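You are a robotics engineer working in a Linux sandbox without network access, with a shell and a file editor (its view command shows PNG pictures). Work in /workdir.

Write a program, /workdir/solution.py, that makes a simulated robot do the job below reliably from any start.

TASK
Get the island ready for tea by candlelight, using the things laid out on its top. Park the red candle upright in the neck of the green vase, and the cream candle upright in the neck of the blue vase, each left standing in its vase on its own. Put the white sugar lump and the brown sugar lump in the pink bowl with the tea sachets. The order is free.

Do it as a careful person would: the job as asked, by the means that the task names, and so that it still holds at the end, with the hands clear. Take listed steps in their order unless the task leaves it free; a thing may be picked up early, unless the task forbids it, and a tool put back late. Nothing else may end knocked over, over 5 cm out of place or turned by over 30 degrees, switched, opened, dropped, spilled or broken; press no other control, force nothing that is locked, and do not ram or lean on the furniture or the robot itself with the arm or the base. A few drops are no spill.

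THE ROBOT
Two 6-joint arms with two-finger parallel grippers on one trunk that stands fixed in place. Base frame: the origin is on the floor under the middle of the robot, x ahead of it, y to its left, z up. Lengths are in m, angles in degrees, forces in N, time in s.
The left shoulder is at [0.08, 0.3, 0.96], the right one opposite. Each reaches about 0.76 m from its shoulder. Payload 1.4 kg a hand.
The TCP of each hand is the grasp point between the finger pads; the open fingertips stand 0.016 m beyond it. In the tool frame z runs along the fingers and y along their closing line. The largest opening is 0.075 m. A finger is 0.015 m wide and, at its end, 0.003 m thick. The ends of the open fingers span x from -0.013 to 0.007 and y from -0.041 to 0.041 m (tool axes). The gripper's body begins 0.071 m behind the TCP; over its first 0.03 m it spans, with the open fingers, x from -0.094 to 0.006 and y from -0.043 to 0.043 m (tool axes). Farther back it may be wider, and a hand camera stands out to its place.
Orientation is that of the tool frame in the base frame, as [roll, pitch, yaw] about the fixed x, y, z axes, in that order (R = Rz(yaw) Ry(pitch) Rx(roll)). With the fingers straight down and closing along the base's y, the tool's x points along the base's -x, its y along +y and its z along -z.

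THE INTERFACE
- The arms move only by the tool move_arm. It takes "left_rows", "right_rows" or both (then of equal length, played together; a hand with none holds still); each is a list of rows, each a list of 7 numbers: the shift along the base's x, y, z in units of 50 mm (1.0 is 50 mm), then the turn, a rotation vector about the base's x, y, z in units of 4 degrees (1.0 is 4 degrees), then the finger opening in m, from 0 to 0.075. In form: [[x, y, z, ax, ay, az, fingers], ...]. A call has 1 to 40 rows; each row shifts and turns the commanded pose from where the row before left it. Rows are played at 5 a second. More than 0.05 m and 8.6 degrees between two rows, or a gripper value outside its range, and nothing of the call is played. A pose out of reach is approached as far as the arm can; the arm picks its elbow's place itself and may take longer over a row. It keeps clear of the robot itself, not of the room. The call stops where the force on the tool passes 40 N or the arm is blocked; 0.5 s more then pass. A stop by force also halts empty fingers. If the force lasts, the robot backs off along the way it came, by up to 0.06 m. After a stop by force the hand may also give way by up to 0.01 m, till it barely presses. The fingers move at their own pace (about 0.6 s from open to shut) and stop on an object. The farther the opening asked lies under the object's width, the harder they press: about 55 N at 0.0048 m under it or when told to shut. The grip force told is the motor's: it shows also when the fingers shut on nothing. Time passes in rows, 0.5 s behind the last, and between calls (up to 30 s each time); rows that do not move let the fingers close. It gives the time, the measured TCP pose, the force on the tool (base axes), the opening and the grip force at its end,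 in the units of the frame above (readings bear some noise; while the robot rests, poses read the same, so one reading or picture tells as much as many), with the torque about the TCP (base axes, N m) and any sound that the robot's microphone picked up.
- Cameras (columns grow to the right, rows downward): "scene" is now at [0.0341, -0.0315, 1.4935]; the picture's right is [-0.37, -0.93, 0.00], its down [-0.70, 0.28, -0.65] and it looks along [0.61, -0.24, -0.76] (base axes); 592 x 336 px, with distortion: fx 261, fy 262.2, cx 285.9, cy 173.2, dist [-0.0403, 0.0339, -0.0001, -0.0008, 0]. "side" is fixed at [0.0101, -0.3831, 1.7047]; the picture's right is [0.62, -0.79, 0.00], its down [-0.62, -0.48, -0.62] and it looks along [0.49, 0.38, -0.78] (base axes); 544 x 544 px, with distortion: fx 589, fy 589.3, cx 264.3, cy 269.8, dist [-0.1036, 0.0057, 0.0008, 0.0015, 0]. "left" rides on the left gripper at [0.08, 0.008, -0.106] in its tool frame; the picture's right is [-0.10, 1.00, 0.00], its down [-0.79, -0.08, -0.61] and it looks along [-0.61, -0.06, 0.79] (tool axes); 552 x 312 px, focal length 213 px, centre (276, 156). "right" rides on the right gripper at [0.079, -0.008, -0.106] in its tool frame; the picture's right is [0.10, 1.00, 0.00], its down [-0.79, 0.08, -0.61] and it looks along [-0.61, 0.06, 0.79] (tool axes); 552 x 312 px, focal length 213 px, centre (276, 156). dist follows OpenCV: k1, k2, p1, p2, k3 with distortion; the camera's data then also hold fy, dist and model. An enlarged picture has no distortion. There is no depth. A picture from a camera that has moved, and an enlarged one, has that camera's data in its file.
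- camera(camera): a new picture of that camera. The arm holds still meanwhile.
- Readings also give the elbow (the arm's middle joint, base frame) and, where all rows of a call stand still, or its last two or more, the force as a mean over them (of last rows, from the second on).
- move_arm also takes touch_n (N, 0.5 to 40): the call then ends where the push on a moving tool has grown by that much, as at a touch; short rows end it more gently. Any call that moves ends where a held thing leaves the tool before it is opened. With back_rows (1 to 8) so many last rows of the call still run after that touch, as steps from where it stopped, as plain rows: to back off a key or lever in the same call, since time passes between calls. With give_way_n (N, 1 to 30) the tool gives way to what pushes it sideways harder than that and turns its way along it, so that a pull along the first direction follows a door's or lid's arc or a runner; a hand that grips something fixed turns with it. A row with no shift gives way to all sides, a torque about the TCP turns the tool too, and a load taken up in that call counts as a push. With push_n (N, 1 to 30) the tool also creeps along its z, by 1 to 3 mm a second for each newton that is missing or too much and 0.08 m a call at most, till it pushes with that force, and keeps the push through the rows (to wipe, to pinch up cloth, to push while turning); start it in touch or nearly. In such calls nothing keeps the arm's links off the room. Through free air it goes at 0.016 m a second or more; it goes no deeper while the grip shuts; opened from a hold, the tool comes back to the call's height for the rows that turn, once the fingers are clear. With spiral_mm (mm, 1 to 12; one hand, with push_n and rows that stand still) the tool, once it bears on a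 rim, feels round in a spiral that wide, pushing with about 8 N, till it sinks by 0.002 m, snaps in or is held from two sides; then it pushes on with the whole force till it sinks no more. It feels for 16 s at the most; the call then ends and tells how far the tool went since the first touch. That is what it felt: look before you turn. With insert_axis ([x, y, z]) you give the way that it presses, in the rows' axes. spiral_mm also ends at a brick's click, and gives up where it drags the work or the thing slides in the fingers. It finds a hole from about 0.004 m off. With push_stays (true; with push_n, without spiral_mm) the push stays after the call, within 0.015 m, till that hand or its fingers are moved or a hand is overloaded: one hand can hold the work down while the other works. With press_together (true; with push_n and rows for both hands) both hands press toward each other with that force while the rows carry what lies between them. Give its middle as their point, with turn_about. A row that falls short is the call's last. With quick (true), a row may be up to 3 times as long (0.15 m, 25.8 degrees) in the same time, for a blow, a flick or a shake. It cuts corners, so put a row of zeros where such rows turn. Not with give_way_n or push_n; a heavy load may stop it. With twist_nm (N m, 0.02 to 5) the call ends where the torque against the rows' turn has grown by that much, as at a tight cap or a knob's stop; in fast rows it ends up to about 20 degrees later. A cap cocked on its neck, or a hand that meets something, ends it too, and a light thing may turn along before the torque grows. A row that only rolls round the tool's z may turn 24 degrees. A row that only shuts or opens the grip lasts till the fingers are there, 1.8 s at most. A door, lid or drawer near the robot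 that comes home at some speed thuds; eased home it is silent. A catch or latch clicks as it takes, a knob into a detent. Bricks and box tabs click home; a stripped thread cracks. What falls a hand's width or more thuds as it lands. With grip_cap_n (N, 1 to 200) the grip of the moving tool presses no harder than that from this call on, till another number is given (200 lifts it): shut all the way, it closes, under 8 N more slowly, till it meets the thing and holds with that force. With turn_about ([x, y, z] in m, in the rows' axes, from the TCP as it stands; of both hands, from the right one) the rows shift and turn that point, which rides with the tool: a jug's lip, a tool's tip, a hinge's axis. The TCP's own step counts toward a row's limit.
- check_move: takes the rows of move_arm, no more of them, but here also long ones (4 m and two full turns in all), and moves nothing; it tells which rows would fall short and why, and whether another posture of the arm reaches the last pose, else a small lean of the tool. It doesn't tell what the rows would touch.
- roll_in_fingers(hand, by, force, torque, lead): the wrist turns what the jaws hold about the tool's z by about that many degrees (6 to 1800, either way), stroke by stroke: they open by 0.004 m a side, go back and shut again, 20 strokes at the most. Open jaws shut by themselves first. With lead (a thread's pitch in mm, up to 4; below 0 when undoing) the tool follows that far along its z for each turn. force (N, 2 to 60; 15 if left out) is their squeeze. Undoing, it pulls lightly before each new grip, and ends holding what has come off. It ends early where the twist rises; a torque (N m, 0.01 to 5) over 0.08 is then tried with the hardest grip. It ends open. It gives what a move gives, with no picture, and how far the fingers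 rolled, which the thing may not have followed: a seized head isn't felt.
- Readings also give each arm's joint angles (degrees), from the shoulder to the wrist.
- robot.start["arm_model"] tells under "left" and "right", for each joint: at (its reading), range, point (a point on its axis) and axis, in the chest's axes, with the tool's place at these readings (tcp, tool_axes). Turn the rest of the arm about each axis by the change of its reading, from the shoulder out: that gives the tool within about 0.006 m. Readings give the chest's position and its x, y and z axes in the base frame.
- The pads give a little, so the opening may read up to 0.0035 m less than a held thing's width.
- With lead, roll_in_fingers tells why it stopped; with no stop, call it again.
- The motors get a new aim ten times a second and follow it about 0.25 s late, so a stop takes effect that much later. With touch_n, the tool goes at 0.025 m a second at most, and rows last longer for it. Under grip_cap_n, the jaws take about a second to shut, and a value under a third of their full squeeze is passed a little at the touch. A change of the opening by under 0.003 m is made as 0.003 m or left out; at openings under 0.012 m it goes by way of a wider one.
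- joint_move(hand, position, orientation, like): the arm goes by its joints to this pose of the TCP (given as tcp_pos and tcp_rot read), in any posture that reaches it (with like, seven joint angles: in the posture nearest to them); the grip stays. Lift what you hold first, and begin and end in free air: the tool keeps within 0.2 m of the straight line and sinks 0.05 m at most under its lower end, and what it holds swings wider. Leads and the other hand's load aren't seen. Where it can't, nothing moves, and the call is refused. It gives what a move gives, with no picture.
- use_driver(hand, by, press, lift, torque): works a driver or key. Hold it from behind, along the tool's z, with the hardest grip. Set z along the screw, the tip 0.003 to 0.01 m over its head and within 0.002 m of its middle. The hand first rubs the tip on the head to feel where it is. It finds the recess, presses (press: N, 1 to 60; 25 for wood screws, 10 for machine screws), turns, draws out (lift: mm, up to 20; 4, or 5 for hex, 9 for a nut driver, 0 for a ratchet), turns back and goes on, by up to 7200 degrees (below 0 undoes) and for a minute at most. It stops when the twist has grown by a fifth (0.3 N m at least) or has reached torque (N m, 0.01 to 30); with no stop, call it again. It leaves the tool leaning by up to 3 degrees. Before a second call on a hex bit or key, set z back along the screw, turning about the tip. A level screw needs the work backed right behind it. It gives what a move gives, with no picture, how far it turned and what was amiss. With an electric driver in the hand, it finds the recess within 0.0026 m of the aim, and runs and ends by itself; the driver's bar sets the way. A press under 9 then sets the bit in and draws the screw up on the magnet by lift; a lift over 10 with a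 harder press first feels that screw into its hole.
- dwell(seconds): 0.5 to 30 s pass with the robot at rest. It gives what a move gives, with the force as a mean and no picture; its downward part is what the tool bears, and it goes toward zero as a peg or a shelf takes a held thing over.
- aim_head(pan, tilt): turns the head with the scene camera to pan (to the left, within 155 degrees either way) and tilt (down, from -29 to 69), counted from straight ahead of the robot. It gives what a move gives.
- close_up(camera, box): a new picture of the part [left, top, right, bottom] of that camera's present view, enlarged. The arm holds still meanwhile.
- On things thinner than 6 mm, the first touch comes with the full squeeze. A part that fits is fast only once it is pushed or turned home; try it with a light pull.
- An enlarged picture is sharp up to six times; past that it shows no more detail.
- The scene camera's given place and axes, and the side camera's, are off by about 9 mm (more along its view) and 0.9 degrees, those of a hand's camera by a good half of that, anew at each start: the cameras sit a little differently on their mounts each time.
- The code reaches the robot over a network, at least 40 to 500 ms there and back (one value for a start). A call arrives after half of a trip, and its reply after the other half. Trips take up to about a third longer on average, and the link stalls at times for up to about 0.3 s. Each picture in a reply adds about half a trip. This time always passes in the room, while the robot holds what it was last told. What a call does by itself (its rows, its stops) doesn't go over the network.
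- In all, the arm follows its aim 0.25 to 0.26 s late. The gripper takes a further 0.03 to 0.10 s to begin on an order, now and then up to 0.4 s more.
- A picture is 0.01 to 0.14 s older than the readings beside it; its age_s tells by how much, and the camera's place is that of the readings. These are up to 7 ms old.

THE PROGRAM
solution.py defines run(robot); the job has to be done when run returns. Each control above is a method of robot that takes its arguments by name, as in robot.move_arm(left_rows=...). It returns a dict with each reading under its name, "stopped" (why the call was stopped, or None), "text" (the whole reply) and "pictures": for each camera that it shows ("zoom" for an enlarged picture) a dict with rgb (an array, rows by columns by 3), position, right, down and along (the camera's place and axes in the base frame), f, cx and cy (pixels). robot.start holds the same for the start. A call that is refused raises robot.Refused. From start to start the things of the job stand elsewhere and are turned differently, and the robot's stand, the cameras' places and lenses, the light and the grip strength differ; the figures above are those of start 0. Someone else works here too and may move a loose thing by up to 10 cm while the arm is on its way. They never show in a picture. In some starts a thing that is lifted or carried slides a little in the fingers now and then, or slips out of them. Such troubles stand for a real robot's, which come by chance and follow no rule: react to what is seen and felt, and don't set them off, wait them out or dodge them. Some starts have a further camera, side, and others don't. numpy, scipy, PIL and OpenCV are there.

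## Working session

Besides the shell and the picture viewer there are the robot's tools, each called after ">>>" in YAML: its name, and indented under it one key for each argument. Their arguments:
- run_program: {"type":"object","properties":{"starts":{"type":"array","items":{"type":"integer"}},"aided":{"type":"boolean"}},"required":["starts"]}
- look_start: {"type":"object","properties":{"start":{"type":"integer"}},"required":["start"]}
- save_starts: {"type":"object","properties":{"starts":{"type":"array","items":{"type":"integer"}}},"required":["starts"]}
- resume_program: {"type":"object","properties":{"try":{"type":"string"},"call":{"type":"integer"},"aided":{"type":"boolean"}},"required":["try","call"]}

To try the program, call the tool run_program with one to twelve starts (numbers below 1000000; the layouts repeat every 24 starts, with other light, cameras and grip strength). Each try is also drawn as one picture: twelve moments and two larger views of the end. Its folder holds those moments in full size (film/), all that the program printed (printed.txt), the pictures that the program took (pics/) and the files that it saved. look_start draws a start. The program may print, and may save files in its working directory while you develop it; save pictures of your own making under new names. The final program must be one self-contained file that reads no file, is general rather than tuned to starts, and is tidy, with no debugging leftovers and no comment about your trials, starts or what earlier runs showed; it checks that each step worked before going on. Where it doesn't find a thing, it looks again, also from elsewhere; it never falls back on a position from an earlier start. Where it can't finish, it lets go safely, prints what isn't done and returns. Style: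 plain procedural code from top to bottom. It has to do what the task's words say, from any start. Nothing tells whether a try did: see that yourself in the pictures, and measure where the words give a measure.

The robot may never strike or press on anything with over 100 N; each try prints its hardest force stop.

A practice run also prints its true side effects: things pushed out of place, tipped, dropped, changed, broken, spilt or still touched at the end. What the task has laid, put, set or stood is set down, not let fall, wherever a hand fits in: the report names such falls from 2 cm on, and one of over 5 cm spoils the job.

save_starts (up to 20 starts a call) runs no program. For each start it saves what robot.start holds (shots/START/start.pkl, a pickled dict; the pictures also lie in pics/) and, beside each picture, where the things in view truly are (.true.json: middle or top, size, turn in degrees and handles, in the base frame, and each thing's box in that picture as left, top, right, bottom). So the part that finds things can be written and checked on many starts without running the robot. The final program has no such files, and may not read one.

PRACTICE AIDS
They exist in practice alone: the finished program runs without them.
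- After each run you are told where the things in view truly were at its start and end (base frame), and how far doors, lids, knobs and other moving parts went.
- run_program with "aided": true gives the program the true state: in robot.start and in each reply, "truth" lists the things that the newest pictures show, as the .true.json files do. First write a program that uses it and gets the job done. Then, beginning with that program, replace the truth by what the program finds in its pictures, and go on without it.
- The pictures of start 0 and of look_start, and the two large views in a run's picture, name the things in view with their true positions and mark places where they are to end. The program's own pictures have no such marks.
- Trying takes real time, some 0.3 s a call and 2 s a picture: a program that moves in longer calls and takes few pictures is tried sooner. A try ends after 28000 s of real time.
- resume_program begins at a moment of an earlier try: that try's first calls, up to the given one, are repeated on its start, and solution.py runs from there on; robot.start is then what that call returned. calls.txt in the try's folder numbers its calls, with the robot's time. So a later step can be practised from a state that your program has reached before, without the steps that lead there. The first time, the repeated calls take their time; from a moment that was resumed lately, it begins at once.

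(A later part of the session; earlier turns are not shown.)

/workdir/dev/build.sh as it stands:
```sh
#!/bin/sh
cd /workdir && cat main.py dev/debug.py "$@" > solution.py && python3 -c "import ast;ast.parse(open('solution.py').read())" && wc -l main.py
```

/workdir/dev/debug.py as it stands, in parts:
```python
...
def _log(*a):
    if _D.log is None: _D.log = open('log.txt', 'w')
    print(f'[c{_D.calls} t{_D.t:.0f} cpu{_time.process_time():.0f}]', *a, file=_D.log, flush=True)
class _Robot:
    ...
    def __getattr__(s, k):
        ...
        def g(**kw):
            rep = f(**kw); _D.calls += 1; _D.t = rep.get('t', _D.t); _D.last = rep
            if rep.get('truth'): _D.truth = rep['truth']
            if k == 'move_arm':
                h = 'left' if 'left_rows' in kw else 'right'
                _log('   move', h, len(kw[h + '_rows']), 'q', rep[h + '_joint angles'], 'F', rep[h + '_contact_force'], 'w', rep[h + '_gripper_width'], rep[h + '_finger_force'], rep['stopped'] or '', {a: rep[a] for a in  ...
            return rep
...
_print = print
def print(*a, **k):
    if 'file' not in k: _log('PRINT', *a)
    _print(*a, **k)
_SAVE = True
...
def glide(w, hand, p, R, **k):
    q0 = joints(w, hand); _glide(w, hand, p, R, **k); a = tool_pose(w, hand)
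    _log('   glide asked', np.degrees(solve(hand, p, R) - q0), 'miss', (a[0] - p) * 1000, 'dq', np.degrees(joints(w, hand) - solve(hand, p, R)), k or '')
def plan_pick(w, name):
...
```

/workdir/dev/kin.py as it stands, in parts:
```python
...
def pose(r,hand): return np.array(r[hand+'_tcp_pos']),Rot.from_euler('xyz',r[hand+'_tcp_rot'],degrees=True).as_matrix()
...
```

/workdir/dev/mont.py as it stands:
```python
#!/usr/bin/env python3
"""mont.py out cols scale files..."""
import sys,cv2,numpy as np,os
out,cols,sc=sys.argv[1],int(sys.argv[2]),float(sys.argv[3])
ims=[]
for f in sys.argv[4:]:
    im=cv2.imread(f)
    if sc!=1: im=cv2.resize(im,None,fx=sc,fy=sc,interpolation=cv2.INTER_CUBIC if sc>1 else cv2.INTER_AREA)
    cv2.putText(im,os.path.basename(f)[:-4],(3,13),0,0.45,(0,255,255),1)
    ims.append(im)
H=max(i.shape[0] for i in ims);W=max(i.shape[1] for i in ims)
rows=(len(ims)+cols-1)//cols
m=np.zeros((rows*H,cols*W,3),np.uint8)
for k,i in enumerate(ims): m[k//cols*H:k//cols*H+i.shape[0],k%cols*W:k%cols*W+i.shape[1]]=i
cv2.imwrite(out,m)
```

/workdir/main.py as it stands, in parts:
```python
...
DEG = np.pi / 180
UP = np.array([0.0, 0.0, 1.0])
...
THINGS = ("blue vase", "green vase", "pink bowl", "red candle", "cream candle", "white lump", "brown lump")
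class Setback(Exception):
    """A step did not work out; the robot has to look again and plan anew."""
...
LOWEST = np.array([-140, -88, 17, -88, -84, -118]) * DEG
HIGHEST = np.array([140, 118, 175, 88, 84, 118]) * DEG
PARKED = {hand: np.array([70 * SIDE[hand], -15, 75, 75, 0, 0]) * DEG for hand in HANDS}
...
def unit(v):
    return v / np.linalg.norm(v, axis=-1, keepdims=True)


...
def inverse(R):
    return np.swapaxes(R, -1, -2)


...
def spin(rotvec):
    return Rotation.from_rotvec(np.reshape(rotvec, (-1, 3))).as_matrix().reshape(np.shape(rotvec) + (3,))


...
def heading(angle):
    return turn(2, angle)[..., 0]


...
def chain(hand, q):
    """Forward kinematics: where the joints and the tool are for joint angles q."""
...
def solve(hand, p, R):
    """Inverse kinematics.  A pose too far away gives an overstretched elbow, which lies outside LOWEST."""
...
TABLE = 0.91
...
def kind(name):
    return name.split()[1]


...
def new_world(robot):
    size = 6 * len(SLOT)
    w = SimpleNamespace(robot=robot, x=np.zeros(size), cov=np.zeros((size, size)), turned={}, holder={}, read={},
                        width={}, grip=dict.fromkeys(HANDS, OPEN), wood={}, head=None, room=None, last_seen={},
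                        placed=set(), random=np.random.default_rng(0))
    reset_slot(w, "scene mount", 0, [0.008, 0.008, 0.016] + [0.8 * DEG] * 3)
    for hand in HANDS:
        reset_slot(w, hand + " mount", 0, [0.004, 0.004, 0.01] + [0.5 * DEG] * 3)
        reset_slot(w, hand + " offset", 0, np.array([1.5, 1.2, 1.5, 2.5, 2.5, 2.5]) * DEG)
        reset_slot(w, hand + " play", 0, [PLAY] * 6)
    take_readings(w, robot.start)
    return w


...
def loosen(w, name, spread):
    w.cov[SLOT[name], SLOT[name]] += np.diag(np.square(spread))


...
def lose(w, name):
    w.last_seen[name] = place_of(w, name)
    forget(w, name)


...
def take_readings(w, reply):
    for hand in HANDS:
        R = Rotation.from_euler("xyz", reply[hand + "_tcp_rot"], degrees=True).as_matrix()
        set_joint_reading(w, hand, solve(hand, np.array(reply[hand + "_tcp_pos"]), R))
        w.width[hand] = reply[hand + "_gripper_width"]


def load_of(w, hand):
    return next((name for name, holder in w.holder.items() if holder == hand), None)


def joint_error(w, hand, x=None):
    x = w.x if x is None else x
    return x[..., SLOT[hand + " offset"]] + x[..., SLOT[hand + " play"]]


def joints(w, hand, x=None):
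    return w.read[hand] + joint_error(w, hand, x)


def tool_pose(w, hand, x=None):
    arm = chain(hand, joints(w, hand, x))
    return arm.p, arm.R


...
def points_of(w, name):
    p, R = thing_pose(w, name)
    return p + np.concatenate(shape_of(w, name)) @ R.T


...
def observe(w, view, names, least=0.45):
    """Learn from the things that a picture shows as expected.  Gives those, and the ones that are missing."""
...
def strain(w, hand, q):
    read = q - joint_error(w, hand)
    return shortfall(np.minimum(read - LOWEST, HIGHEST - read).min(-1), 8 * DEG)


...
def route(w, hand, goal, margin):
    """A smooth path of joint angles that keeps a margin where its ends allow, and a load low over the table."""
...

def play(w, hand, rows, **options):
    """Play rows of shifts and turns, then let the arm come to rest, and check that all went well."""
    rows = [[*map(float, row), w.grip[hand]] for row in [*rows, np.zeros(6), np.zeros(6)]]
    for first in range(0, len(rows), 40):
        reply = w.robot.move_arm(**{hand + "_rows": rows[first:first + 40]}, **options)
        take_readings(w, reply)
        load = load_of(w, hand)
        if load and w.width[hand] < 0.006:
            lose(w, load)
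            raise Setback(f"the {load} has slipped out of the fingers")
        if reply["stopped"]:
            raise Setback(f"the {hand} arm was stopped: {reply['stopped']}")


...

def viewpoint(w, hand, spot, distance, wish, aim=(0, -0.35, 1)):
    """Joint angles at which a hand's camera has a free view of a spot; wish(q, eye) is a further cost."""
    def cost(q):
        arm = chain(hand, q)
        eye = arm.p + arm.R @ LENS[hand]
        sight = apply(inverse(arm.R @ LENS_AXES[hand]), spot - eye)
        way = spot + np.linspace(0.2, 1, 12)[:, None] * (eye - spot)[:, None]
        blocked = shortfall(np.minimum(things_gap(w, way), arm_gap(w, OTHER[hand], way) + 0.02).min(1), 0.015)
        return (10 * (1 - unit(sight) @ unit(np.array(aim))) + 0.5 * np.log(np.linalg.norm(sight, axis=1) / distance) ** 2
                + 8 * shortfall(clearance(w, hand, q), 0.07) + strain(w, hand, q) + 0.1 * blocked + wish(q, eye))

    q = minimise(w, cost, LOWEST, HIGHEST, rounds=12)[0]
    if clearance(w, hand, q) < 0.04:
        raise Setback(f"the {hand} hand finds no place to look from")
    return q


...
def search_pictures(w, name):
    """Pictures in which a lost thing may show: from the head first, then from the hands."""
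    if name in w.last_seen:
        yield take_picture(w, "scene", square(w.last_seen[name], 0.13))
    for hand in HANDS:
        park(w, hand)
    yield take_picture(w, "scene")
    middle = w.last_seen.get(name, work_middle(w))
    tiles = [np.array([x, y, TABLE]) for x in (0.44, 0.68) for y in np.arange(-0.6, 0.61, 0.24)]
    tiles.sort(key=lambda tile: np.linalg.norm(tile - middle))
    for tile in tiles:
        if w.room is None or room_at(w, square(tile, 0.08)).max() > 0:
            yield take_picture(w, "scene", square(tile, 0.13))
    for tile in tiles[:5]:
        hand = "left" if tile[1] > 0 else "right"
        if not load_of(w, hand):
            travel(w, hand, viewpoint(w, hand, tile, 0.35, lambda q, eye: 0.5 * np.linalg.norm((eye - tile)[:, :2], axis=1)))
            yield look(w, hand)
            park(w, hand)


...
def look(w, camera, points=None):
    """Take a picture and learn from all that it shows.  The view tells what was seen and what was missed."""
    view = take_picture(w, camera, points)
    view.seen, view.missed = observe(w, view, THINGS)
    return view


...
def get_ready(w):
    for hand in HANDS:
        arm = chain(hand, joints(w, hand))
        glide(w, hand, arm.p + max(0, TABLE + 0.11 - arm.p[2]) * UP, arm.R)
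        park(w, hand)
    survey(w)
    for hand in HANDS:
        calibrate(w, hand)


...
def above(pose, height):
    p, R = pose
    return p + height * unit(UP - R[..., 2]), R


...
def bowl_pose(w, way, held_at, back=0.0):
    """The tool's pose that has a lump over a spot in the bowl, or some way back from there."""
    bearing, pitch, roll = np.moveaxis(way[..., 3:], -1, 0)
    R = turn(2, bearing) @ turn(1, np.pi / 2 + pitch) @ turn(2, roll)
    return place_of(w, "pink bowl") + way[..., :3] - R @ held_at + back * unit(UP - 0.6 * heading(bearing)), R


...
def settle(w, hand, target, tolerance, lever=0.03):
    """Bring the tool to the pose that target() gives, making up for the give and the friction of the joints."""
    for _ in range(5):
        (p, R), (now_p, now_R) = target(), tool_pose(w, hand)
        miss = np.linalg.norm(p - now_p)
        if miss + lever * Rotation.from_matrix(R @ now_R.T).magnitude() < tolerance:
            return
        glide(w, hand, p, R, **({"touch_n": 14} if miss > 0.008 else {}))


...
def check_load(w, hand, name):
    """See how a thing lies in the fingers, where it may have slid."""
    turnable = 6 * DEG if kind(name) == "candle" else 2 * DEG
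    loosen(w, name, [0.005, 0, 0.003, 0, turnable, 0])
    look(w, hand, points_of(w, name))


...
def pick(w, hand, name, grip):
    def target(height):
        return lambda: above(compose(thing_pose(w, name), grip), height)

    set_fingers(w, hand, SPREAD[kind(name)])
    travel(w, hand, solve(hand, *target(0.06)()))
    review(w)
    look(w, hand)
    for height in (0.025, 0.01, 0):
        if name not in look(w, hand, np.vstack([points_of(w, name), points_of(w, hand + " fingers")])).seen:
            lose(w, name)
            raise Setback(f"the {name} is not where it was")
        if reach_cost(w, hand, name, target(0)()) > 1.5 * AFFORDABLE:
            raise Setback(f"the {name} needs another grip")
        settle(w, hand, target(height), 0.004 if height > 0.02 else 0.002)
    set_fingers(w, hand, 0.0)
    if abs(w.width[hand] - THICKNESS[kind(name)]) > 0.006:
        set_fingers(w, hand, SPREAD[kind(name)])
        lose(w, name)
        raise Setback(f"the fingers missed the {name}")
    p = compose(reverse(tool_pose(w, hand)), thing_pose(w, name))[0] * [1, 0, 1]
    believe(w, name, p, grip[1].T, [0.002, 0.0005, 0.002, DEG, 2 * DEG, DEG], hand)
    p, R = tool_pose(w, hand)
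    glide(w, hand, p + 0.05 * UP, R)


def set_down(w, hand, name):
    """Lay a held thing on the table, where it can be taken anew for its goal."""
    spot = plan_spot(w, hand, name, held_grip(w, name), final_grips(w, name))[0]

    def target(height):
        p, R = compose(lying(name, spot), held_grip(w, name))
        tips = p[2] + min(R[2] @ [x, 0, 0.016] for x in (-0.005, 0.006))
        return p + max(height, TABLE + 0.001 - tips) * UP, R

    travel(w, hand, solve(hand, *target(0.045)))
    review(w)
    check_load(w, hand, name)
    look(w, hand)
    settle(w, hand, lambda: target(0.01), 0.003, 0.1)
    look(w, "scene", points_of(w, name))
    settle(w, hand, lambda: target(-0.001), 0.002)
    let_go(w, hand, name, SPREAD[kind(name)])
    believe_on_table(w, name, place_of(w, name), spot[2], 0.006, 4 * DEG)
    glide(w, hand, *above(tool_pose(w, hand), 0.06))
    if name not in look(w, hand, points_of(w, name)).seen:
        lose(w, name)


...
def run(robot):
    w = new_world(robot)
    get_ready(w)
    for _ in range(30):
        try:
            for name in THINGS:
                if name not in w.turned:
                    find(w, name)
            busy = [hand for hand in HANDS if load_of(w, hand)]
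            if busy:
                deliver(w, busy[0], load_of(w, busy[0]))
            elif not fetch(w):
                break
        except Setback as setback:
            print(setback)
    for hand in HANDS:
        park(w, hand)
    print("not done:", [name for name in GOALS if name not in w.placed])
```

```bash
cd /workdir/runs/008_start0 && awk '/>> fetch/{f=1} f' log.txt | cut -c1-300 | head -90
```

```text
[c53 t101 cpu6] >> fetch
[c53 t101 cpu6] >> review
[c54 t101 cpu6] v28 scene f625 blue vase 0.87 at [555.3  42.5 910. ]; green vase 0.91 at [ 559.7 -249.   910. ]; pink bowl 0.96 e[8. 5.]; red candle 1.00 e[ 5.4  0.7 -0.3] yaw1; cream candle 0.99 e[4.1 1.  0.2] yaw1; white lump 1.00 e[ 3.4  1.8 -0.1] yaw-2; brown lump 1.00 e[ 7.7 -1.8  0. ] yaw3 
[c54 t101 cpu7]   plan_bowl left [-51.1   9.7  73. ] [-28.2   1.1  53.7] 1.79
[c54 t101 cpu7]   plan_bowl right [-20.4  -9.8  73.2] [20.9 22.7 -1.3] 0.09
[c54 t101 cpu7] plan_pick white lump ('right', array([-0. , -7.2, 11.1]), 'tool z', array([  0. ,  64.3, -76.6]), 'q', array([45.9, 46.6, 55.7, 48.5, 28.7, 40.6])) cpu 0.3
[c54 t101 cpu7] >> pick right white lump
[c55 t103 cpu7]    move right 5 q [-70.7, -13.5, 0.0, 75.4, 75.5, 88.8, 5.4] F [1.0, 1.2, -1.7] w 0.038 0.1  
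[c55 t103 cpu8] route right to [47.7 44.7 45.9 61.1 29.5 42.5] clear [ 55.5  95.2 120.  132.4 110.3  53.3 100.9  40.6  33. ] min 32 cpu 1.1
[c56 t113 cpu8]    move right 40 q [46.8, 44.3, 0.0, 46.1, 61.5, 117.7, 46.1] F [-0.6, -1.6, 1.6] w 0.038 0.2  
[c57 t114 cpu8]    move right 1 q [46.8, 44.3, 0.0, 46.1, 61.5, 117.7, 46.1] F [-0.8, -1.6, 0.5] w 0.038 0.0  
[c57 t114 cpu8] >> review
[c58 t114 cpu8] v29 scene f625 green vase 0.88 e[9.5 1.1]; pink bowl 0.95 e[8.  5.1]; cream candle 1.00 e[4.  1.2 0.2] yaw1; white lump 1.00 e[ 3.5  2.  -0.1] yaw-2 
[c59 t114 cpu8] v30 right f213 blue vase 1.00 e[6.1 5.6]; green vase 0.76 e[11.3  4. ]; pink bowl 0.96 e[9.4 8.6]; red candle 1.00 e[ 6.9  3.5 -0.3] yaw1; cream candle 0.99 e[5.2 3.8 0.2] yaw1; white lump 0.97 e[ 4.3  4.6 -0.1] yaw-1 
[c60 t114 cpu8] v31 right f441 blue vase 0.95 e[6.3 5.8]; pink bowl 0.92 e[9.6 8.8]; cream candle 0.95 e[5.4 4.  0.2] yaw1; white lump 0.98 e[ 4.4  4.7 -0.1] yaw-1 
[c61 t117 cpu8]    move right 8 q [45.5, 45.5, 0.0, 52.5, 54.0, 117.5, 45.7] F [-1.1, 1.2, 2.1] w 0.038 0.0  
[c61 t117 cpu8]    glide asked [-1.9  0.6  7.3 -8.  -1.3 -1.4] miss [-1.9  1.2  0.7] dq [ 0.5 -0.2  0.3 -0.   1.   1. ] {'touch_n': 14}
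[c62 t117 cpu8] v32 right f575 blue vase 0.97 e[6.4 6.1]; pink bowl 0.73 e[9.7 9. ]; white lump 1.00 e[ 4.5  4.9 -0.1] yaw-1 
[c63 t119 cpu8]    move right 5 q [44.1, 45.9, 0.0, 54.9, 50.8, 116.0, 44.1] F [0.2, 1.5, 2.5] w 0.038 0.1  
[c63 t119 cpu8]    glide asked [-1.3  0.2  2.7 -3.5 -1.4 -1.7] miss [-0.  -2.1  0. ] dq [-0.2 -0.4  0.6 -0.1 -0.2  0.1] {'touch_n': 14}
[c64 t120 cpu8]    move right 3 q [44.1, 46.1, 0.0, 54.9, 50.6, 115.9, 43.8] F [-1.8, -1.5, 0.8] w 0.038 0.1  
[c64 t120 cpu8]    glide asked [ 0.2  0.4 -0.6  0.1  0.2 -0.1] miss [ 0.7 -1.3 -1.1] dq [-0.2 -0.1  0.3 -0.2 -0.3 -0.2] 
[c65 t120 cpu8] v33 right f679 white lump 1.00 e[ 4.5  5.  -0.1] yaw-1 
[c66 t122 cpu8]    move right 4 q [44.1, 46.6, 0.0, 55.4, 49.3, 115.9, 43.8] F [-1.1, 0.2, 2.1] w 0.038 0.1  
[c66 t122 cpu8]    glide asked [-0.1  0.3  1.3 -1.7  0.2  0.1] miss [-1.   0.3  1.3] dq [ 0.  -0.2 -0.   0.2 -0.2 -0.1] {'touch_n': 14}
[c67 t124 cpu8]    move right 5 q [44.1, 46.7, 0.0, 55.8, 49.0, 116.1, 43.8] F [-3.2, -2.5, 1.4] w 0.0152 55.0  
[c68 t127 cpu8]    move right 14 q [44.0, 49.0, 0.0, 40.6, 62.0, 116.1, 43.7] F [-5.6, -6.0, -3.1] w 0.0152 54.6  
[c68 t127 cpu8]    glide asked [ -0.    2.9 -16.7  13.8  -0.   -0. ] miss [ 0.  -2.3 -0.4] dq [-0.2 -0.8  1.6 -0.8 -0.1 -0. ] 
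[c68 t127 cpu8] >> deliver right white lump
[c69 t127 cpu8] v34 right f1280 white lump 0.90 e[4.9 3.1 1.4] yaw1 
[c69 t127 cpu9]   plan_bowl right [-19.9  -2.5  72.3] [21.4 22.  -5.5] 0.05
[c69 t127 cpu9] >> put_in_bowl right white lump
[c69 t127 cpu10] route right to [14.9 55.  37.2 20.1 -6.1 -8. ] clear [ 8.2 25.9 33.4 32.1 42.7 56.1 52.3 31.5 35.1] min 8 cpu 1.2
[c70 t137 cpu10]    move right 40 q [16.3, 50.7, 0.0, 39.1, 25.3, 81.5, 1.0] F [-9.0, -2.2, -3.3] w 0.0152 54.5  
[c71 t140 cpu10]    move right 10 q [13.6, 54.3, 0.0, 38.2, 21.1, 82.3, -3.5] F [-5.2, -0.1, -0.7] w 0.0152 54.8  
[c71 t140 cpu10] >> review
[c72 t140 cpu10] v35 scene f625 blue vase 0.86 at [556.4  46.  910. ]; green vase 0.81 at [ 561.6 -245.6  910. ]; pink bowl 1.00 e[9.8 9. ]; red candle 1.00 e[ 7.2  3.9 -0.3] yaw1; cream candle 0.99 e[5.6 4.2 0.2] yaw1 
[c73 t140 cpu10] v36 right f213 pink bowl 0.76 e[9.4 8.7] MISSED white lump 0.12
[c74 t140 cpu10] v37 right f1280  MISSED white lump 0.30
[c75 t142 cpu10]    move right 8 q [13.5, 56.1, 0.0, 37.1, 21.0, 82.3, -3.4] F [5.0, 2.1, 1.3] w 0.0152 55.1 stopped in row 3 (right hand): the force on the tool changed by as much as was asked; the commanded pose now lies on the row's line, as far along as the tool got 
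[c75 t142 cpu10] PRINT the right arm was stopped: stopped in row 3 (right hand): the force on the tool changed by as much as was asked; the commanded pose now lies on the row's line, as far along as the tool got
[c75 t142 cpu10] >> deliver right white lump
[c76 t142 cpu10] v38 right f1280  MISSED white lump 0.01
[c76 t142 cpu10]   plan_bowl right [-16.6 -14.8  73.5] [16.3 22.2 -4.7] 0.08
[c76 t142 cpu10] >> put_in_bowl right white lump
[c76 t142 cpu12] route right to [15.1 54.6 37.4 20.1 -1.1 -5.1] clear [25.2 29.2 32.2 32.4 30.6 32.9 31.9 31.8 28.4] min 25 cpu 1.2
[c77 t148 cpu12]    move right 19 q [13.5, 55.0, 0.0, 38.2, 20.7, 86.7, -0.9] F [3.1, 1.9, -0.2] w 0.0152 55.1  
[c77 t148 cpu12] >> review
[c78 t148 cpu12] v39 scene f625 blue vase 0.86 at [556.2  45.8 910. ]; green vase 0.78 at [ 561.2 -245.7  910. ]; pink bowl 1.00 e[9.4 8.6]; red candle 1.00 e[ 7.   3.8 -0.3] yaw1; cream candle 0.99 e[5.5 4.1 0.2] yaw1 
[c79 t148 cpu12] v40 right f213 pink bowl 0.60 e[9.2 8.5]; white lump 0.69 e[ 8.9 12.5 17. ] yaw1 
[c80 t148 cpu12] v41 right f1280 white lump 0.51 e[ 9.  12.6 17.9] yaw1 
[c81 t151 cpu12]    move right 8 q [13.0, 56.9, 0.0, 40.4, 14.2, 86.7, -0.8] F [2.6, 0.9, 0.6] w 0.0152 55.0  
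[c81 t151 cpu12]    glide asked [-0.4  4.   1.7 -6.6  0.1 -0.1] miss [-3.  -2.9 20.9] dq [-0.2 -2.8  1.8 -0.6 -0.2  0. ] {'touch_n': 14}
[c82 t152 cpu12]    move right 5 q [13.1, 57.4, 0.0, 40.4, 14.2, 86.8, -0.8] F [1.8, 0.9, 0.4] w 0.0152 54.5 stopped in row 2 (right hand): the force on the tool changed by as much as was asked; the commanded pose now lies on the row's line, as far along as the tool got 
[c82 t152 cpu12] PRINT the right arm was stopped: stopped in row 2 (right hand): the force on the tool changed by as much as was asked; the commanded pose now lies on the row's line, as far along as the tool got
[c82 t152 cpu12] >> deliver right white lump
[c83 t152 cpu12] v42 right f1280 white lump 0.52 e[ 8.2 12.7 18.2] yaw1 
[c83 t152 cpu12]   plan_bowl right [-19.7 -16.7  82. ] [15.7 24.3  0. ] 0.61
[c83 t152 cpu12] >> put_in_bowl right white lump
[c83 t152 cpu13] route right to [14.8 54.6 37.6 22.1 -0.8 -0.4] clear [23.2 33.7 47.7 46.4 35.6 29.6 31.7 35.3 30.9] min 23 cpu 1.3
[c84 t160 cpu13]    move right 24 q [13.1, 55.0, 0.0, 38.6, 22.6, 86.9, 4.0] F [1.8, 1.1, -1.9] w 0.0152 55.3  
[c84 t160 cpu13] >> review
[c85 t160 cpu14] v43 scene f625 blue vase 0.85 at [556.   45.6 910. ]; green vase 0.79 at [ 560.9 -245.9  910. ]; pink bowl 1.00 e[9.3 8.4]; red candle 1.00 e[ 6.9  3.7 -0.3] yaw1; cream candle 0.99 e[5.4 4.  0.3] yaw1 
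[c86 t160 cpu14] v44 right f213 pink bowl 0.60 e[9.  8.1]; white lump 0.69 e[11.6  6.9 18.2] yaw1 
[c87 t160 cpu14] v45 right f1280 white lump 0.56 e[11.7  6.9 18.8] yaw1 
[c88 t162 cpu14]    move right 7 q [13.2, 54.9, 0.0, 38.5, 21.9, 87.1, 3.9] F [1.6, 0.4, 0.2] w 0.0152 55.3 stopped in row 3 (right hand): the force on the tool changed by as much as was asked; the commanded pose now lies on the row's line, as far along as the tool got 
[c88 t162 cpu14] PRINT the right arm was stopped: stopped in row 3 (right hand): the force on the tool changed by as much as was asked; the commanded pose now lies on the row's line, as far along as the tool got
[c88 t162 cpu14] >> deliver right white lump
[c89 t162 cpu14] v46 right f1280 white lump 0.56 e[11.5  9.  19.6] yaw1 
[c89 t162 cpu14]   plan_bowl right [-18.6 -12.5  81.8] [18.8 23.8 -0.1] 0.63
[c89 t162 cpu14] >> put_in_bowl right white lump
[c89 t162 cpu15] route right to [14.1 54.4 38.3 21.1 -4.3 -2. ] clear [26.5 32.9 41.5 30.8 30.  33.4 42.1 35.2 25.4] min 21 cpu 1.2
[c90 t168 cpu15]    move right 23 q [12.7, 55.1, 0.0, 39.4, 21.7, 83.5, 1.5] F [4.5, 2.1, 0.1] w 0.0152 54.9  
[c90 t168 cpu15] >> review
[c91 t168 cpu15] v47 scene f625 blue vase 0.86 at [555.8  45.4 910. ]; green vase 0.82 at [ 560.6 -246.1  910. ]; pink bowl 1.00 e[9. 8.]; red candle 1.00 e[ 6.7  3.5 -0.3] yaw1; cream candle 0.99 e[5.2 3.8 0.3] yaw1 
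[c92 t168 cpu15] v48 right f213 pink bowl 0.60 e[9.  8.2]; white lump 0.69 e[11.7 10.2 16.7] yaw1 
[c93 t168 cpu15] v49 right f1280 white lump 0.51 e[11.8 10.1 17.2] yaw1 
[c94 t170 cpu15]    move right 8 q [12.8, 55.3, 0.0, 38.1, 21.6, 83.9, 1.7] F [2.1, 0.9, 1.3] w 0.0152 54.8 stopped in row 3 (right hand): the force on the tool changed by as much as was asked; the commanded pose now lies on the row's line, as far along as the tool got 
[c94 t170 cpu15] PRINT the right arm was stopped: stopped in row 3 (right hand): the force on the tool changed by as much as was asked; the commanded pose now lies on the row's line, as far along as the tool got
[c94 t170 cpu15] >> deliver right white lump
[c95 t170 cpu16] v50 right f1280 white lump 0.53 e[10.4 11.4 17.7] yaw1 
[c95 t170 cpu16]   plan_bowl right [-16.6   1.3  82. ] [23.3 21.7  0. ] 0.61
[c95 t170 cpu16] >> put_in_bowl right white lump
[c95 t170 cpu17] route right to [14.  55.3 38.5 18.2 -8.6 -3.4] clear [23.2 29.3 39.6 39.5 31.  30.9 35.5 38.7 29. ] min 23 cpu 1.1
[c96 t176 cpu17]    move right 20 q [12.6, 55.2, 0.0, 39.7, 19.4, 79.6, 0.7] F [-0.7, -0.1, -0.8] w 0.0152 55.2  
[c96 t176 cpu17] >> review
[c97 t176 cpu17] v51 scene f625 blue vase 0.86 at [555.8  45.4 910. ]; green vase 0.81 at [ 560.6 -246.   909.9]; pink bowl 1.00 e[9.1 8.1]; red candle 1.00 e[ 6.7  3.6 -0.3] yaw1; cream candle 0.99 e[5.3 3.9 0.3] yaw1 
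[c98 t176 cpu17] v52 right f213 pink bowl 0.60 e[9.1 8.2]; white lump 0.70 e[ 8.5 12.1 16.2] yaw2 
[c99 t176 cpu17] v53 right f1280 white lump 0.57 e[ 8.6 12.1 16.6] yaw2 
[c100 t178 cpu17]    move right 9 q [12.6, 55.2, 0.0, 39.1, 19.5, 79.6, 0.7] F [1.3, 1.7, 1.0] w 0.0152 55.1 stopped in row 3 (right hand): the force on the tool changed by as much as was asked; the commanded pose now lies on the row's line, as far along as the tool got 
```

View /workdir/runs/008_start0/film.png

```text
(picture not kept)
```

```bash
cd /workdir && cut -c1-150 runs/005_start24/printed.txt | head -32; cut -c1-150 runs/005_start48/printed.txt | head -14; grep 'glide asked' runs/008_start0/log.txt | cut -c1-170 | head -20
```

```text
left q [ 35. -10.  70.  85.   0.   0.] qerr [-1.2 -0.5  0.4  0.2 -0.6 -0.6] perr [-0.  -5.  -0.4] F [2.1, -0.4, 3.0] None []
right q [-45. -10.  70.  85.   0.   0.] qerr [ 0.5  0.1  0.9 -0.6  0.7 -0.3] perr [ 1.  -1.2 -3.7] F [-0.3, 2.8, -6.1] None []
right q [ 10. -10.  65.  75.   0.   0.] qerr [ 0.4  0.1 -0.1  0.7  0.4  0.2] perr [-1.8  0.7 -1.8] F [-1.7, -3.0, -5.7] None []
right q [15.  0. 70. 80.  0.  0.] qerr [-0.5 -0.1 -0.8  0.1  0.1 -0. ] perr [ 1.2 -2.5  4.8] F [0.6, -0.4, 1.4] None []
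right q [15.  0. 70. 80.  0. 50.] qerr [-0.2  0.1 -0.1  0.1  0.1 -0.6] perr [ 0.3 -1.5  0.1] F [1.3, -0.5, 2.1] None []
right q [ 15.   0.  70.  80.   0. -50.] qerr [-0.1  0.  -0.  -0.1  0.   0.3] perr [ 0.2 -0.2 -0. ] F [3.0, 1.1, 3.4] None []
right q [ 15.   0.  70.  80.   0. 100.] qerr [ 0.1  0.1 -0.1  0.1  0.  -0.3] perr [-0.3  0.3 -0.5] F [4.2, 1.8, 4.1] None []
right q [  15.    0.   70.   80.    0. -100.] qerr [ 0.   0.2 -0.1  0.1 -0.1  0.2] perr [ 0.2  0.5 -0.7] F [3.5, 1.1, 3.4] None []
right q [15.  0. 70. 80. 25.  0.] qerr [ 0.1 -0.2  0.3 -0.2 -0.4 -0.5] perr [-0.5  0.9 -0.4] F [0.1, -0.6, -1.3] None []
right q [ 15.   0.  70.  80. -25.   0.] qerr [ 0.2  0.2  0.1  0.2  0.7 -0.1] perr [ 0.2 -1.1 -2.3] F [-4.1, -0.7, -4.7] None []
right q [25. 25. 45. 75.  0.  0.] qerr [ 0.1 -0.6  0.8 -0.1  0.1  0.4] perr [-2.8 -0.2  0.4] F [-6.9, -3.9, -8.0] None []
right q [25. 39. 30. 60.  0.  0.] qerr [ 0.1  0.3 -1.8  1.3  0.1  0.2] perr [-2.2 -0.1  5. ] F [2.2, 1.5, 1.9] None []
right q [25. 20. 60. 45.  0.  0.] qerr [ 0.1  0.8 -0.4  0.2  0.4  0.3] perr [ 2.2  0.8 -4.7] F [7.4, 3.5, 4.9] None []
right q [ 25. -20.  85.  65.   0.   0.] qerr [ 0.5 -0.3 -0.3 -0.1  0.3  0.1] perr [-1.2  1.4  3.4] F [1.4, 1.1, 0.8] None []
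right q [15.  0. 70. 80.  0.  0.] qerr [ 0.4 -0.3  0.3 -0.   0.5  0.2] perr [-1.5  0.6  0.3] F [0.7, 2.9, 2.7] None []
right q [-45. -10.  70.  85.   0.   0.] qerr [ 0.7 -0.1  0.3 -0.5  0.9  0.5] perr [ 1.3 -0.1 -0.1] F [1.3, 0.4, 3.4] None []
left q [-10. -10.  65.  75.   0.   0.] qerr [ 0.   0.2 -0.5  0.9  0.1 -0.2] perr [-2.  -0.  -0.7] F [-1.3, 1.3, -4.9] None []
left q [-35.   0.  70.  80.  -0.  -0.] qerr [ 0.5 -0.3 -0.6 -0.   0.3  0.1] perr [1.1 1.3 4.9] F [1.8, -0.3, 2.9] None []
left q [-35.   0.  70.  80.  -0. -50.] qerr [-0.1  0.   0.   0.  -0.1  0.4] perr [-0.2  0.3 -0.5] F [1.5, -0.4, 2.9] None []
left q [-35.   0.  70.  80.  -0.  50.] qerr [ 0.1  0.   0.2  0.1  0.1 -0.2] perr [-0.6  0.6 -1.2] F [-3.5, 2.3, -5.1] None []
left q [ -35.    0.   70.   80.   -0. -100.] qerr [-0.   0.2 -0.2  0.2 -0.1  0.6] perr [-0.   0.1 -0.5] F [1.0, -1.4, 1.7] None []
left q [-35.   0.  70.  80.  -0. 100.] qerr [-0.1  0.1 -0.2  0.2 -0.1 -0.6] perr [-0.6 -0.   0.1] F [4.2, -1.0, 5.4] None []
left q [-35.   0.  70.  80. -25.  -0.] qerr [ 0.   0.2 -0.2  0.3  0.5  0.6] perr [-0.4 -0.7 -0.6] F [1.8, -1.0, 1.4] None []
left q [-35.   0.  70.  80.  25.  -0.] qerr [ 0.1  0.1 -0.2  0.1 -0.1  0.3] perr [0.7 0.5 0.3] F [0.0, 1.0, 0.0] None []
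left q [-45.  25.  45.  75.  -0.  -0.] qerr [ 0.5 -0.9  1.2 -0.2  0.7  0.3] perr [-0.9  3.9  1. ] F [-6.0, 6.8, -7.0] None []
left q [-45.  39.  30.  60.  -0.  -0.] qerr [ 0.2  0.1 -0.1 -0.1  0.3  0.1] perr [1.5 0.7 0.1] F [4.7, -6.0, 5.4] None []
left q [-45.  20.  60.  45.  -0.  -0.] qerr [ 0.1  1.  -0.7  0.7  0.1  0.1] perr [ 1.6 -0.5 -5.6] F [6.7, -5.2, 5.7] None []
left q [-45. -20.  85.  65.  -0.  -0.] qerr [ 0.   0.4 -0.6 -0.5  0.2  0.1] perr [ 2.2 -2.7  3.7] F [0.8, -1.4, 3.4] None []
left q [-35.   0.  70.  80.  -0.  -0.] qerr [ 0.1 -0.5  0.3 -0.   0.4  0.5] perr [-1.5  1.1  0.9] F [0.6, -1.0, -0.1] None []
left q [ 35. -10.  70.  85.   0.   0.] qerr [-0.   0.7 -0.1  0.   0.2  0.2] perr [ 2.2  1.  -2.4] F [2.1, 0.3, -1.2] None []
left q [ 35. -10.  70.  85.   0.   0.] qerr [-1.2  0.5 -0.4  0.2 -0.6 -0.7] perr [ 3.4 -2.7 -0.4] F [-0.9, -0.4, -3.4] None []
right q [-45. -10.  70.  85.   0.   0.] qerr [ 0.1  0.4  0.8 -0.7  0.4 -0.4] perr [ 1.6 -3.1 -4.3] F [0.2, 2.4, -6.7] None []
right q [ 10. -10.  65.  75.   0.   0.] qerr [-0.4 -0.  -0.1  0.7 -0.7 -0.4] perr [-2.3 -0.9 -1.3] F [-1.4, -2.5, -3.8] None []
right q [15.  0. 70. 80.  0.  0.] qerr [-0.1 -0.3 -0.1 -0.5  0.1 -0.2] perr [ 1.5 -0.5  3.1] F [0.8, -0.9, 1.7] None []
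right q [15.  0. 70. 80.  0. 50.] qerr [-0.1 -0.1  0.2 -0.2  0.1 -0.3] perr [ 0.2 -1.1 -0.1] F [-1.8, -1.3, -2.1] None []
right q [ 15.   0.  70.  80.   0. -50.] qerr [-0.  -0.1  0.1 -0.   0.   0.1] perr [-0.3 -0.2  0.2] F [3.8, 0.1, 3.7] None []
right q [ 15.   0.  70.  80.   0. 100.] qerr [ 0.1  0.   0.1 -0.   0.2 -0.1] perr [-0.1  0.3 -0.5] F [0.6, -0.1, 0.4] None []
right q [  15.    0.   70.   80.    0. -100.] qerr [-0.   0.1  0.1 -0.2 -0.   0.3] perr [ 0.5  0.  -1. ] F [1.8, 0.1, 2.8] None []
right q [15.  0. 70. 80. 25.  0.] qerr [ 0.2 -0.1  0.1  0.1 -0.1 -0.4] perr [-0.8  1.  -0.4] F [2.7, -0.3, 2.6] None []
right q [ 15.   0.  70.  80. -25.   0.] qerr [-0.1  0.2 -0.2  0.5  0.6 -0.2] perr [-0.1 -2.2 -1.1] F [-0.5, 1.0, -0.1] None []
right q [25. 25. 45. 75.  0.  0.] qerr [-0.3 -0.8  1.1 -0.1 -0.3  0.3] perr [-2.9 -2.4  0.3] F [-6.6, -3.5, -7.8] None []
right q [25. 39. 30. 60.  0.  0.] qerr [-0.  -1.1  1.3 -0.2 -0.   0.2] perr [-3.2 -1.7  2.6] F [-8.7, -5.3, -7.0] None []
right q [25. 20. 60. 45.  0.  0.] qerr [-0.1  0.6 -0.2  0.3  0.1  0.1] perr [ 1.4 -0.4 -4.6] F [8.1, 3.4, 6.0] None []
right q [ 25. -20.  85.  65.   0.   0.] qerr [ 0.3 -0.2 -0.1 -0.7  0.3 -0. ] perr [1.3 1.1 3.4] F [3.3, -1.3, 4.1] None []
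[c1 t5 cpu0]    glide asked [  0.   -0.4 -30.2  30.6   0.   -0. ] miss [-1.2  0.2 -9. ] dq [ 0.  -1.2  3.8 -2.9  0.   0. ] 
[c3 t17 cpu1]    glide asked [ -0.   -3.6 -27.4  31.    0.   -0. ] miss [-1.   0.8 -2.4] dq [ 0.1 -0.1  0.7 -0.4 -0.   0.2] 
[c61 t117 cpu8]    glide asked [-1.9  0.6  7.3 -8.  -1.3 -1.4] miss [-1.9  1.2  0.7] dq [ 0.5 -0.2  0.3 -0.   1.   1. ] {'touch_n': 14}
[c63 t119 cpu8]    glide asked [-1.3  0.2  2.7 -3.5 -1.4 -1.7] miss [-0.  -2.1  0. ] dq [-0.2 -0.4  0.6 -0.1 -0.2  0.1] {'touch_n': 14}
[c64 t120 cpu8]    glide asked [ 0.2  0.4 -0.6  0.1  0.2 -0.1] miss [ 0.7 -1.3 -1.1] dq [-0.2 -0.1  0.3 -0.2 -0.3 -0.2] 
[c66 t122 cpu8]    glide asked [-0.1  0.3  1.3 -1.7  0.2  0.1] miss [-1.   0.3  1.3] dq [ 0.  -0.2 -0.   0.2 -0.2 -0.1] {'touch_n': 14}
[c68 t127 cpu8]    glide asked [ -0.    2.9 -16.7  13.8  -0.   -0. ] miss [ 0.  -2.3 -0.4] dq [-0.2 -0.8  1.6 -0.8 -0.1 -0. ] 
[c81 t151 cpu12]    glide asked [-0.4  4.   1.7 -6.6  0.1 -0.1] miss [-3.  -2.9 20.9] dq [-0.2 -2.8  1.8 -0.6 -0.2  0. ] {'touch_n': 14}
```

```bash
cd /workdir && python3 - <<'E'
s=open('main.py').read()
def rep(a,b):
    global s
    assert s.count(a)>=1,a
    s=s.replace(a,b)
old=s[s.index('def play(w, hand, rows, **options):'):s.index('def viewpoint(')]
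new='''def play(w, hand, aims):
    """Lead the arm's aim through some joint readings, let it come to rest, and check that all went well."""
    aims = np.vstack([w.aim[hand], aims, aims[-1], aims[-1]])
    arm = chain(hand, aims)
    turns = Rotation.from_matrix(arm.R[1:] @ inverse(arm.R[:-1])).as_rotvec()
    rows = np.c_[np.diff(arm.p, axis=0) / 0.05, turns / (4 * DEG), np.full(len(turns), w.grip[hand])]
    for part in np.array_split(np.arange(len(rows)), (len(rows) + 39) // 40):
        reply = w.robot.move_arm(**{hand + "_rows": rows[part].tolist()})
        take_readings(w, reply)
        w.aim[hand] = w.read[hand] if reply["stopped"] else aims[part[-1] + 1]
        load = load_of(w, hand)
        if load and w.width[hand] < 0.006:
            lose(w, load)
            raise Setback(f"the {load} has slipped out of the fingers")
        if reply["stopped"]:
            raise Setback(f"the {hand} arm was {reply['stopped']}")


def follow(w, hand, path, pace, lead=0.0):
    """Move along a path of true joint angles that begins where the arm is, starting and ending gently.
    The soft joints trail their aim, which is to end with the given lead on them."""
    leads = np.linspace(w.aim[hand] - w.read[hand], lead + np.zeros(6), len(path))
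    path = path - joint_error(w, hand) + leads
    path[1:] = np.clip(path[1:], LOWEST - 2 * DEG, HIGHEST + 2 * DEG)
    arm = chain(hand, path)
    turned = Rotation.from_matrix(arm.R[1:] @ inverse(arm.R[:-1])).magnitude()
    effort = np.max([np.linalg.norm(np.diff(arm.p, axis=0), axis=1) / 0.035, turned / (7 * DEG),
                     abs(np.diff(path, axis=0)).max(1) / (6 * DEG)], 0)
    effort = np.r_[0, np.cumsum(effort + 1e-9)]
    t = np.linspace(0, 1, int(1.5 * effort[-1] / pace) + 2)[1:]
    play(w, hand, np.stack([np.interp(t * t * (3 - 2 * t) * effort[-1], effort, joint) for joint in path.T], -1))


def travel(w, hand, goal, margin=0.04):
    if abs(goal - joints(w, hand)).max() > 1.5 * DEG:
        follow(w, hand, route(w, hand, goal, margin), 0.6 if load_of(w, hand) else 1.0)


def park(w, hand):
    if abs(PARKED[hand] - joints(w, hand)).max() > 10 * DEG and not load_of(w, hand):
        travel(w, hand, PARKED[hand])


def glide(w, hand, p, R):
    """Move the tool slowly along a straight line to a true pose."""
    (now_p, now_R), t = tool_pose(w, hand), np.linspace(0, 1, 12)[:, None]
    path = solve(hand, now_p + t * (p - now_p), spin(t * Rotation.from_matrix(R @ now_R.T).as_rotvec()) @ now_R)
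    if strain(w, hand, path[-1]) > 2:
        raise Setback(f"the {hand} arm cannot reach that far")
    pace = 0.2 if np.linalg.norm(p - now_p) < 0.04 else 0.35
    follow(w, hand, path, pace, np.clip(w.aim[hand] - w.read[hand], -2.5 * DEG, 2.5 * DEG))


def set_fingers(w, hand, width):
    w.grip[hand] = width
    play(w, hand, np.tile(w.aim[hand], (3, 1)))


'''
s=s.replace(old,new)
rep('''    take_readings(w, robot.start)
''','''    take_readings(w, robot.start)
    w.aim = dict(w.read)
''')
rep('''        glide(w, hand, p, R, **({"touch_n": 14} if miss > 0.008 else {}))''','''        glide(w, hand, p, R)''')
rep('''        miss = np.linalg.norm(p - now_p)
        if miss + lever''','''        if np.linalg.norm(p - now_p) + lever''')
rep('''    """See how a thing lies in the fingers, where it may have slid."""
    turnable = 6 * DEG if kind(name) == "candle" else 2 * DEG
    loosen(w, name, [0.005, 0, 0.003, 0, turnable, 0])
    look(w, hand, points_of(w, name))
''','''    """See how a candle lies in the fingers, where it may have slid."""
    if kind(name) == "candle":
        loosen(w, name, [0.005, 0, 0.002, 0, 5 * DEG, 0])
        look(w, hand, points_of(w, name))
''')
rep('''    view.seen, view.missed = observe(w, view, THINGS)''','''    view.seen, view.missed = observe(w, view, [name for name in THINGS if kind(name) != "lump" or not w.holder.get(name)])''')
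rep('''    look(w, hand)
    check_load(w, hand, name)
    settle(w, hand, target(0.015), 0.004)''','''    look(w, hand)
    settle(w, hand, target(0.018), 0.004)''')
rep("back * unit(UP - 0.6 * heading(bearing))","back * unit(UP - 0.4 * heading(bearing))")
rep('''        arm = chain(hand, joints(w, hand))
        glide(w, hand, arm.p + max(0, TABLE + 0.11 - arm.p[2]) * UP, arm.R)''','''        p, R = tool_pose(w, hand)
        glide(w, hand, p + max(0, TABLE + 0.11 - p[2]) * UP, R)''')
open('main.py','w').write(s)
s=open('dev/debug.py').read()
rep("    if 'file' not in k: _log('PRINT', *a)\n    _print(*a, **k)","    if 'file' not in k: _log('PRINT', *a); return _print(str(a[0])[:70], *a[1:])\n    _print(*a, **k)")
rep("'dq', np.degrees(joints(w, hand) - solve(hand, p, R)), k or '')","'dq', np.degrees(joints(w, hand) - solve(hand, p, R)), 'lead', np.degrees(w.aim[hand] - w.read[hand]))")
rep("rep['stopped'] or '',","(rep['stopped'] or '')[:90], [l for l in rep['text'].splitlines() if 'sound' in l or 'heard' in l or 'reach' in l] or '',")
open('dev/debug.py','w').write(s)
E
dev/build.sh; cd runs/008_start0 && python3 ../../dev/mont.py /tmp/v/a.png 3 1 v030*.jpg v031*.jpg v033*.jpg v034*.jpg v035*.jpg v036*.jpg v040*.jpg v041*.jpg room.png
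```

```text
1327 main.py
```

View /tmp/v/a.png

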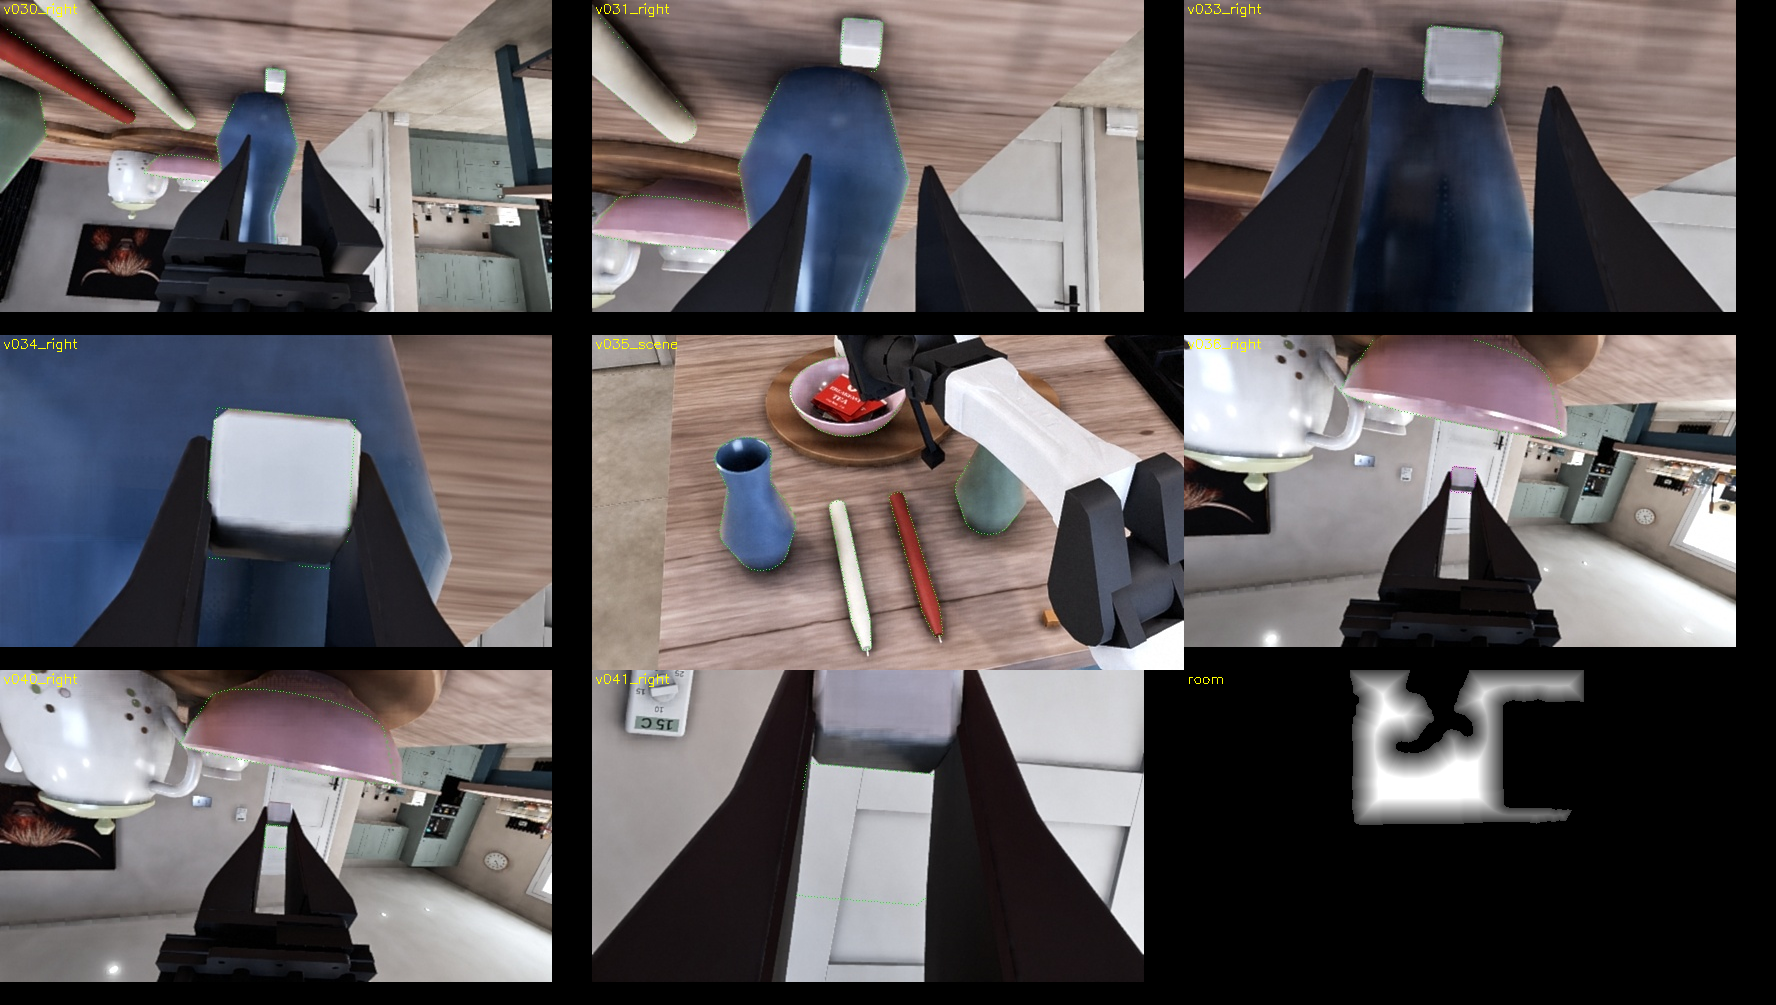

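```bash
cd /workdir && python3 - <<'E'
s=open('main.py').read()
a='''    p, R = tool_pose(w, hand)
    glide(w, hand, p + 0.05 * UP, R)
'''
assert a in s
s=s.replace(a,'''    glide(w, hand, *above(tool_pose(w, hand), 0.06))
''')
s=s.replace("for _ in range(30):","for _ in range(16):")
open('main.py','w').write(s)
E
dev/build.sh
```

```text
1326 main.py
```

>>> run_program:
  starts: [0]
  aided: true

```text
start 0: the program ran to its end; ended at 560 s after 290 calls; force stops 0; side effects: none; picture: runs/009_start0/film.png
truly, at the start (base frame, m): dinner candle middle [0.495, -0.14, 0.92], turned -180.0 degrees; dinner candle middle [0.495, -0.06, 0.92], turned -180.0 degrees; vase top [0.55, 0.04, 0.914], turned -180.0 degrees; sugar lump middle [0.485, 0.054, 0.917], turned 90.0 degrees; tea bowl middle [0.768, -0.105, 0.955], turned 180.0 degrees; brown sugar lump middle [0.383, -0.27, 0.917], turned -94.0 degrees; vase middle [0.55, -0.25, 0.99], turned -180.0 degrees; vase middle [0.55, 0.04, 0.99], turned -180.0 degrees; near island cupboard door middle [0.375, -0.175, 0.508], turned to 0.0 degrees (shut 0.0, open 100.0)
truly, at the end (base frame, m): dinner candle middle [0.549, -0.249, 1.019], turned -83.0 degrees; dinner candle middle [0.548, 0.039, 1.019], turned -129.0 degrees; vase top [0.55, 0.04, 0.914], turned 180.0 degrees; sugar lump middle [0.762, -0.118, 0.972], turned 118.0 degrees; tea bowl middle [0.768, -0.105, 0.955], turned -180.0 degrees; brown sugar lump middle [0.711, -0.091, 0.96], turned -115.0 degrees
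truly, parts that move: near island cupboard door turns from 0 (shut) to 100 (open) degrees: 0 at the start, 0 to 0 on the way, 0 at the end; rear left hob knob turns from 0 (shut) to 150 (open) degrees: 0 at the start, 0 to 0 on the way, 0 at the end; front left hob knob turns from 0 (shut) to 150 (open) degrees: 0 at the start, 0 to 0 on the way, 0 at the end
not done: []
calls 290 pics 120 t 560.2 cpu 51
```

View /workdir/runs/009_start0/film.png

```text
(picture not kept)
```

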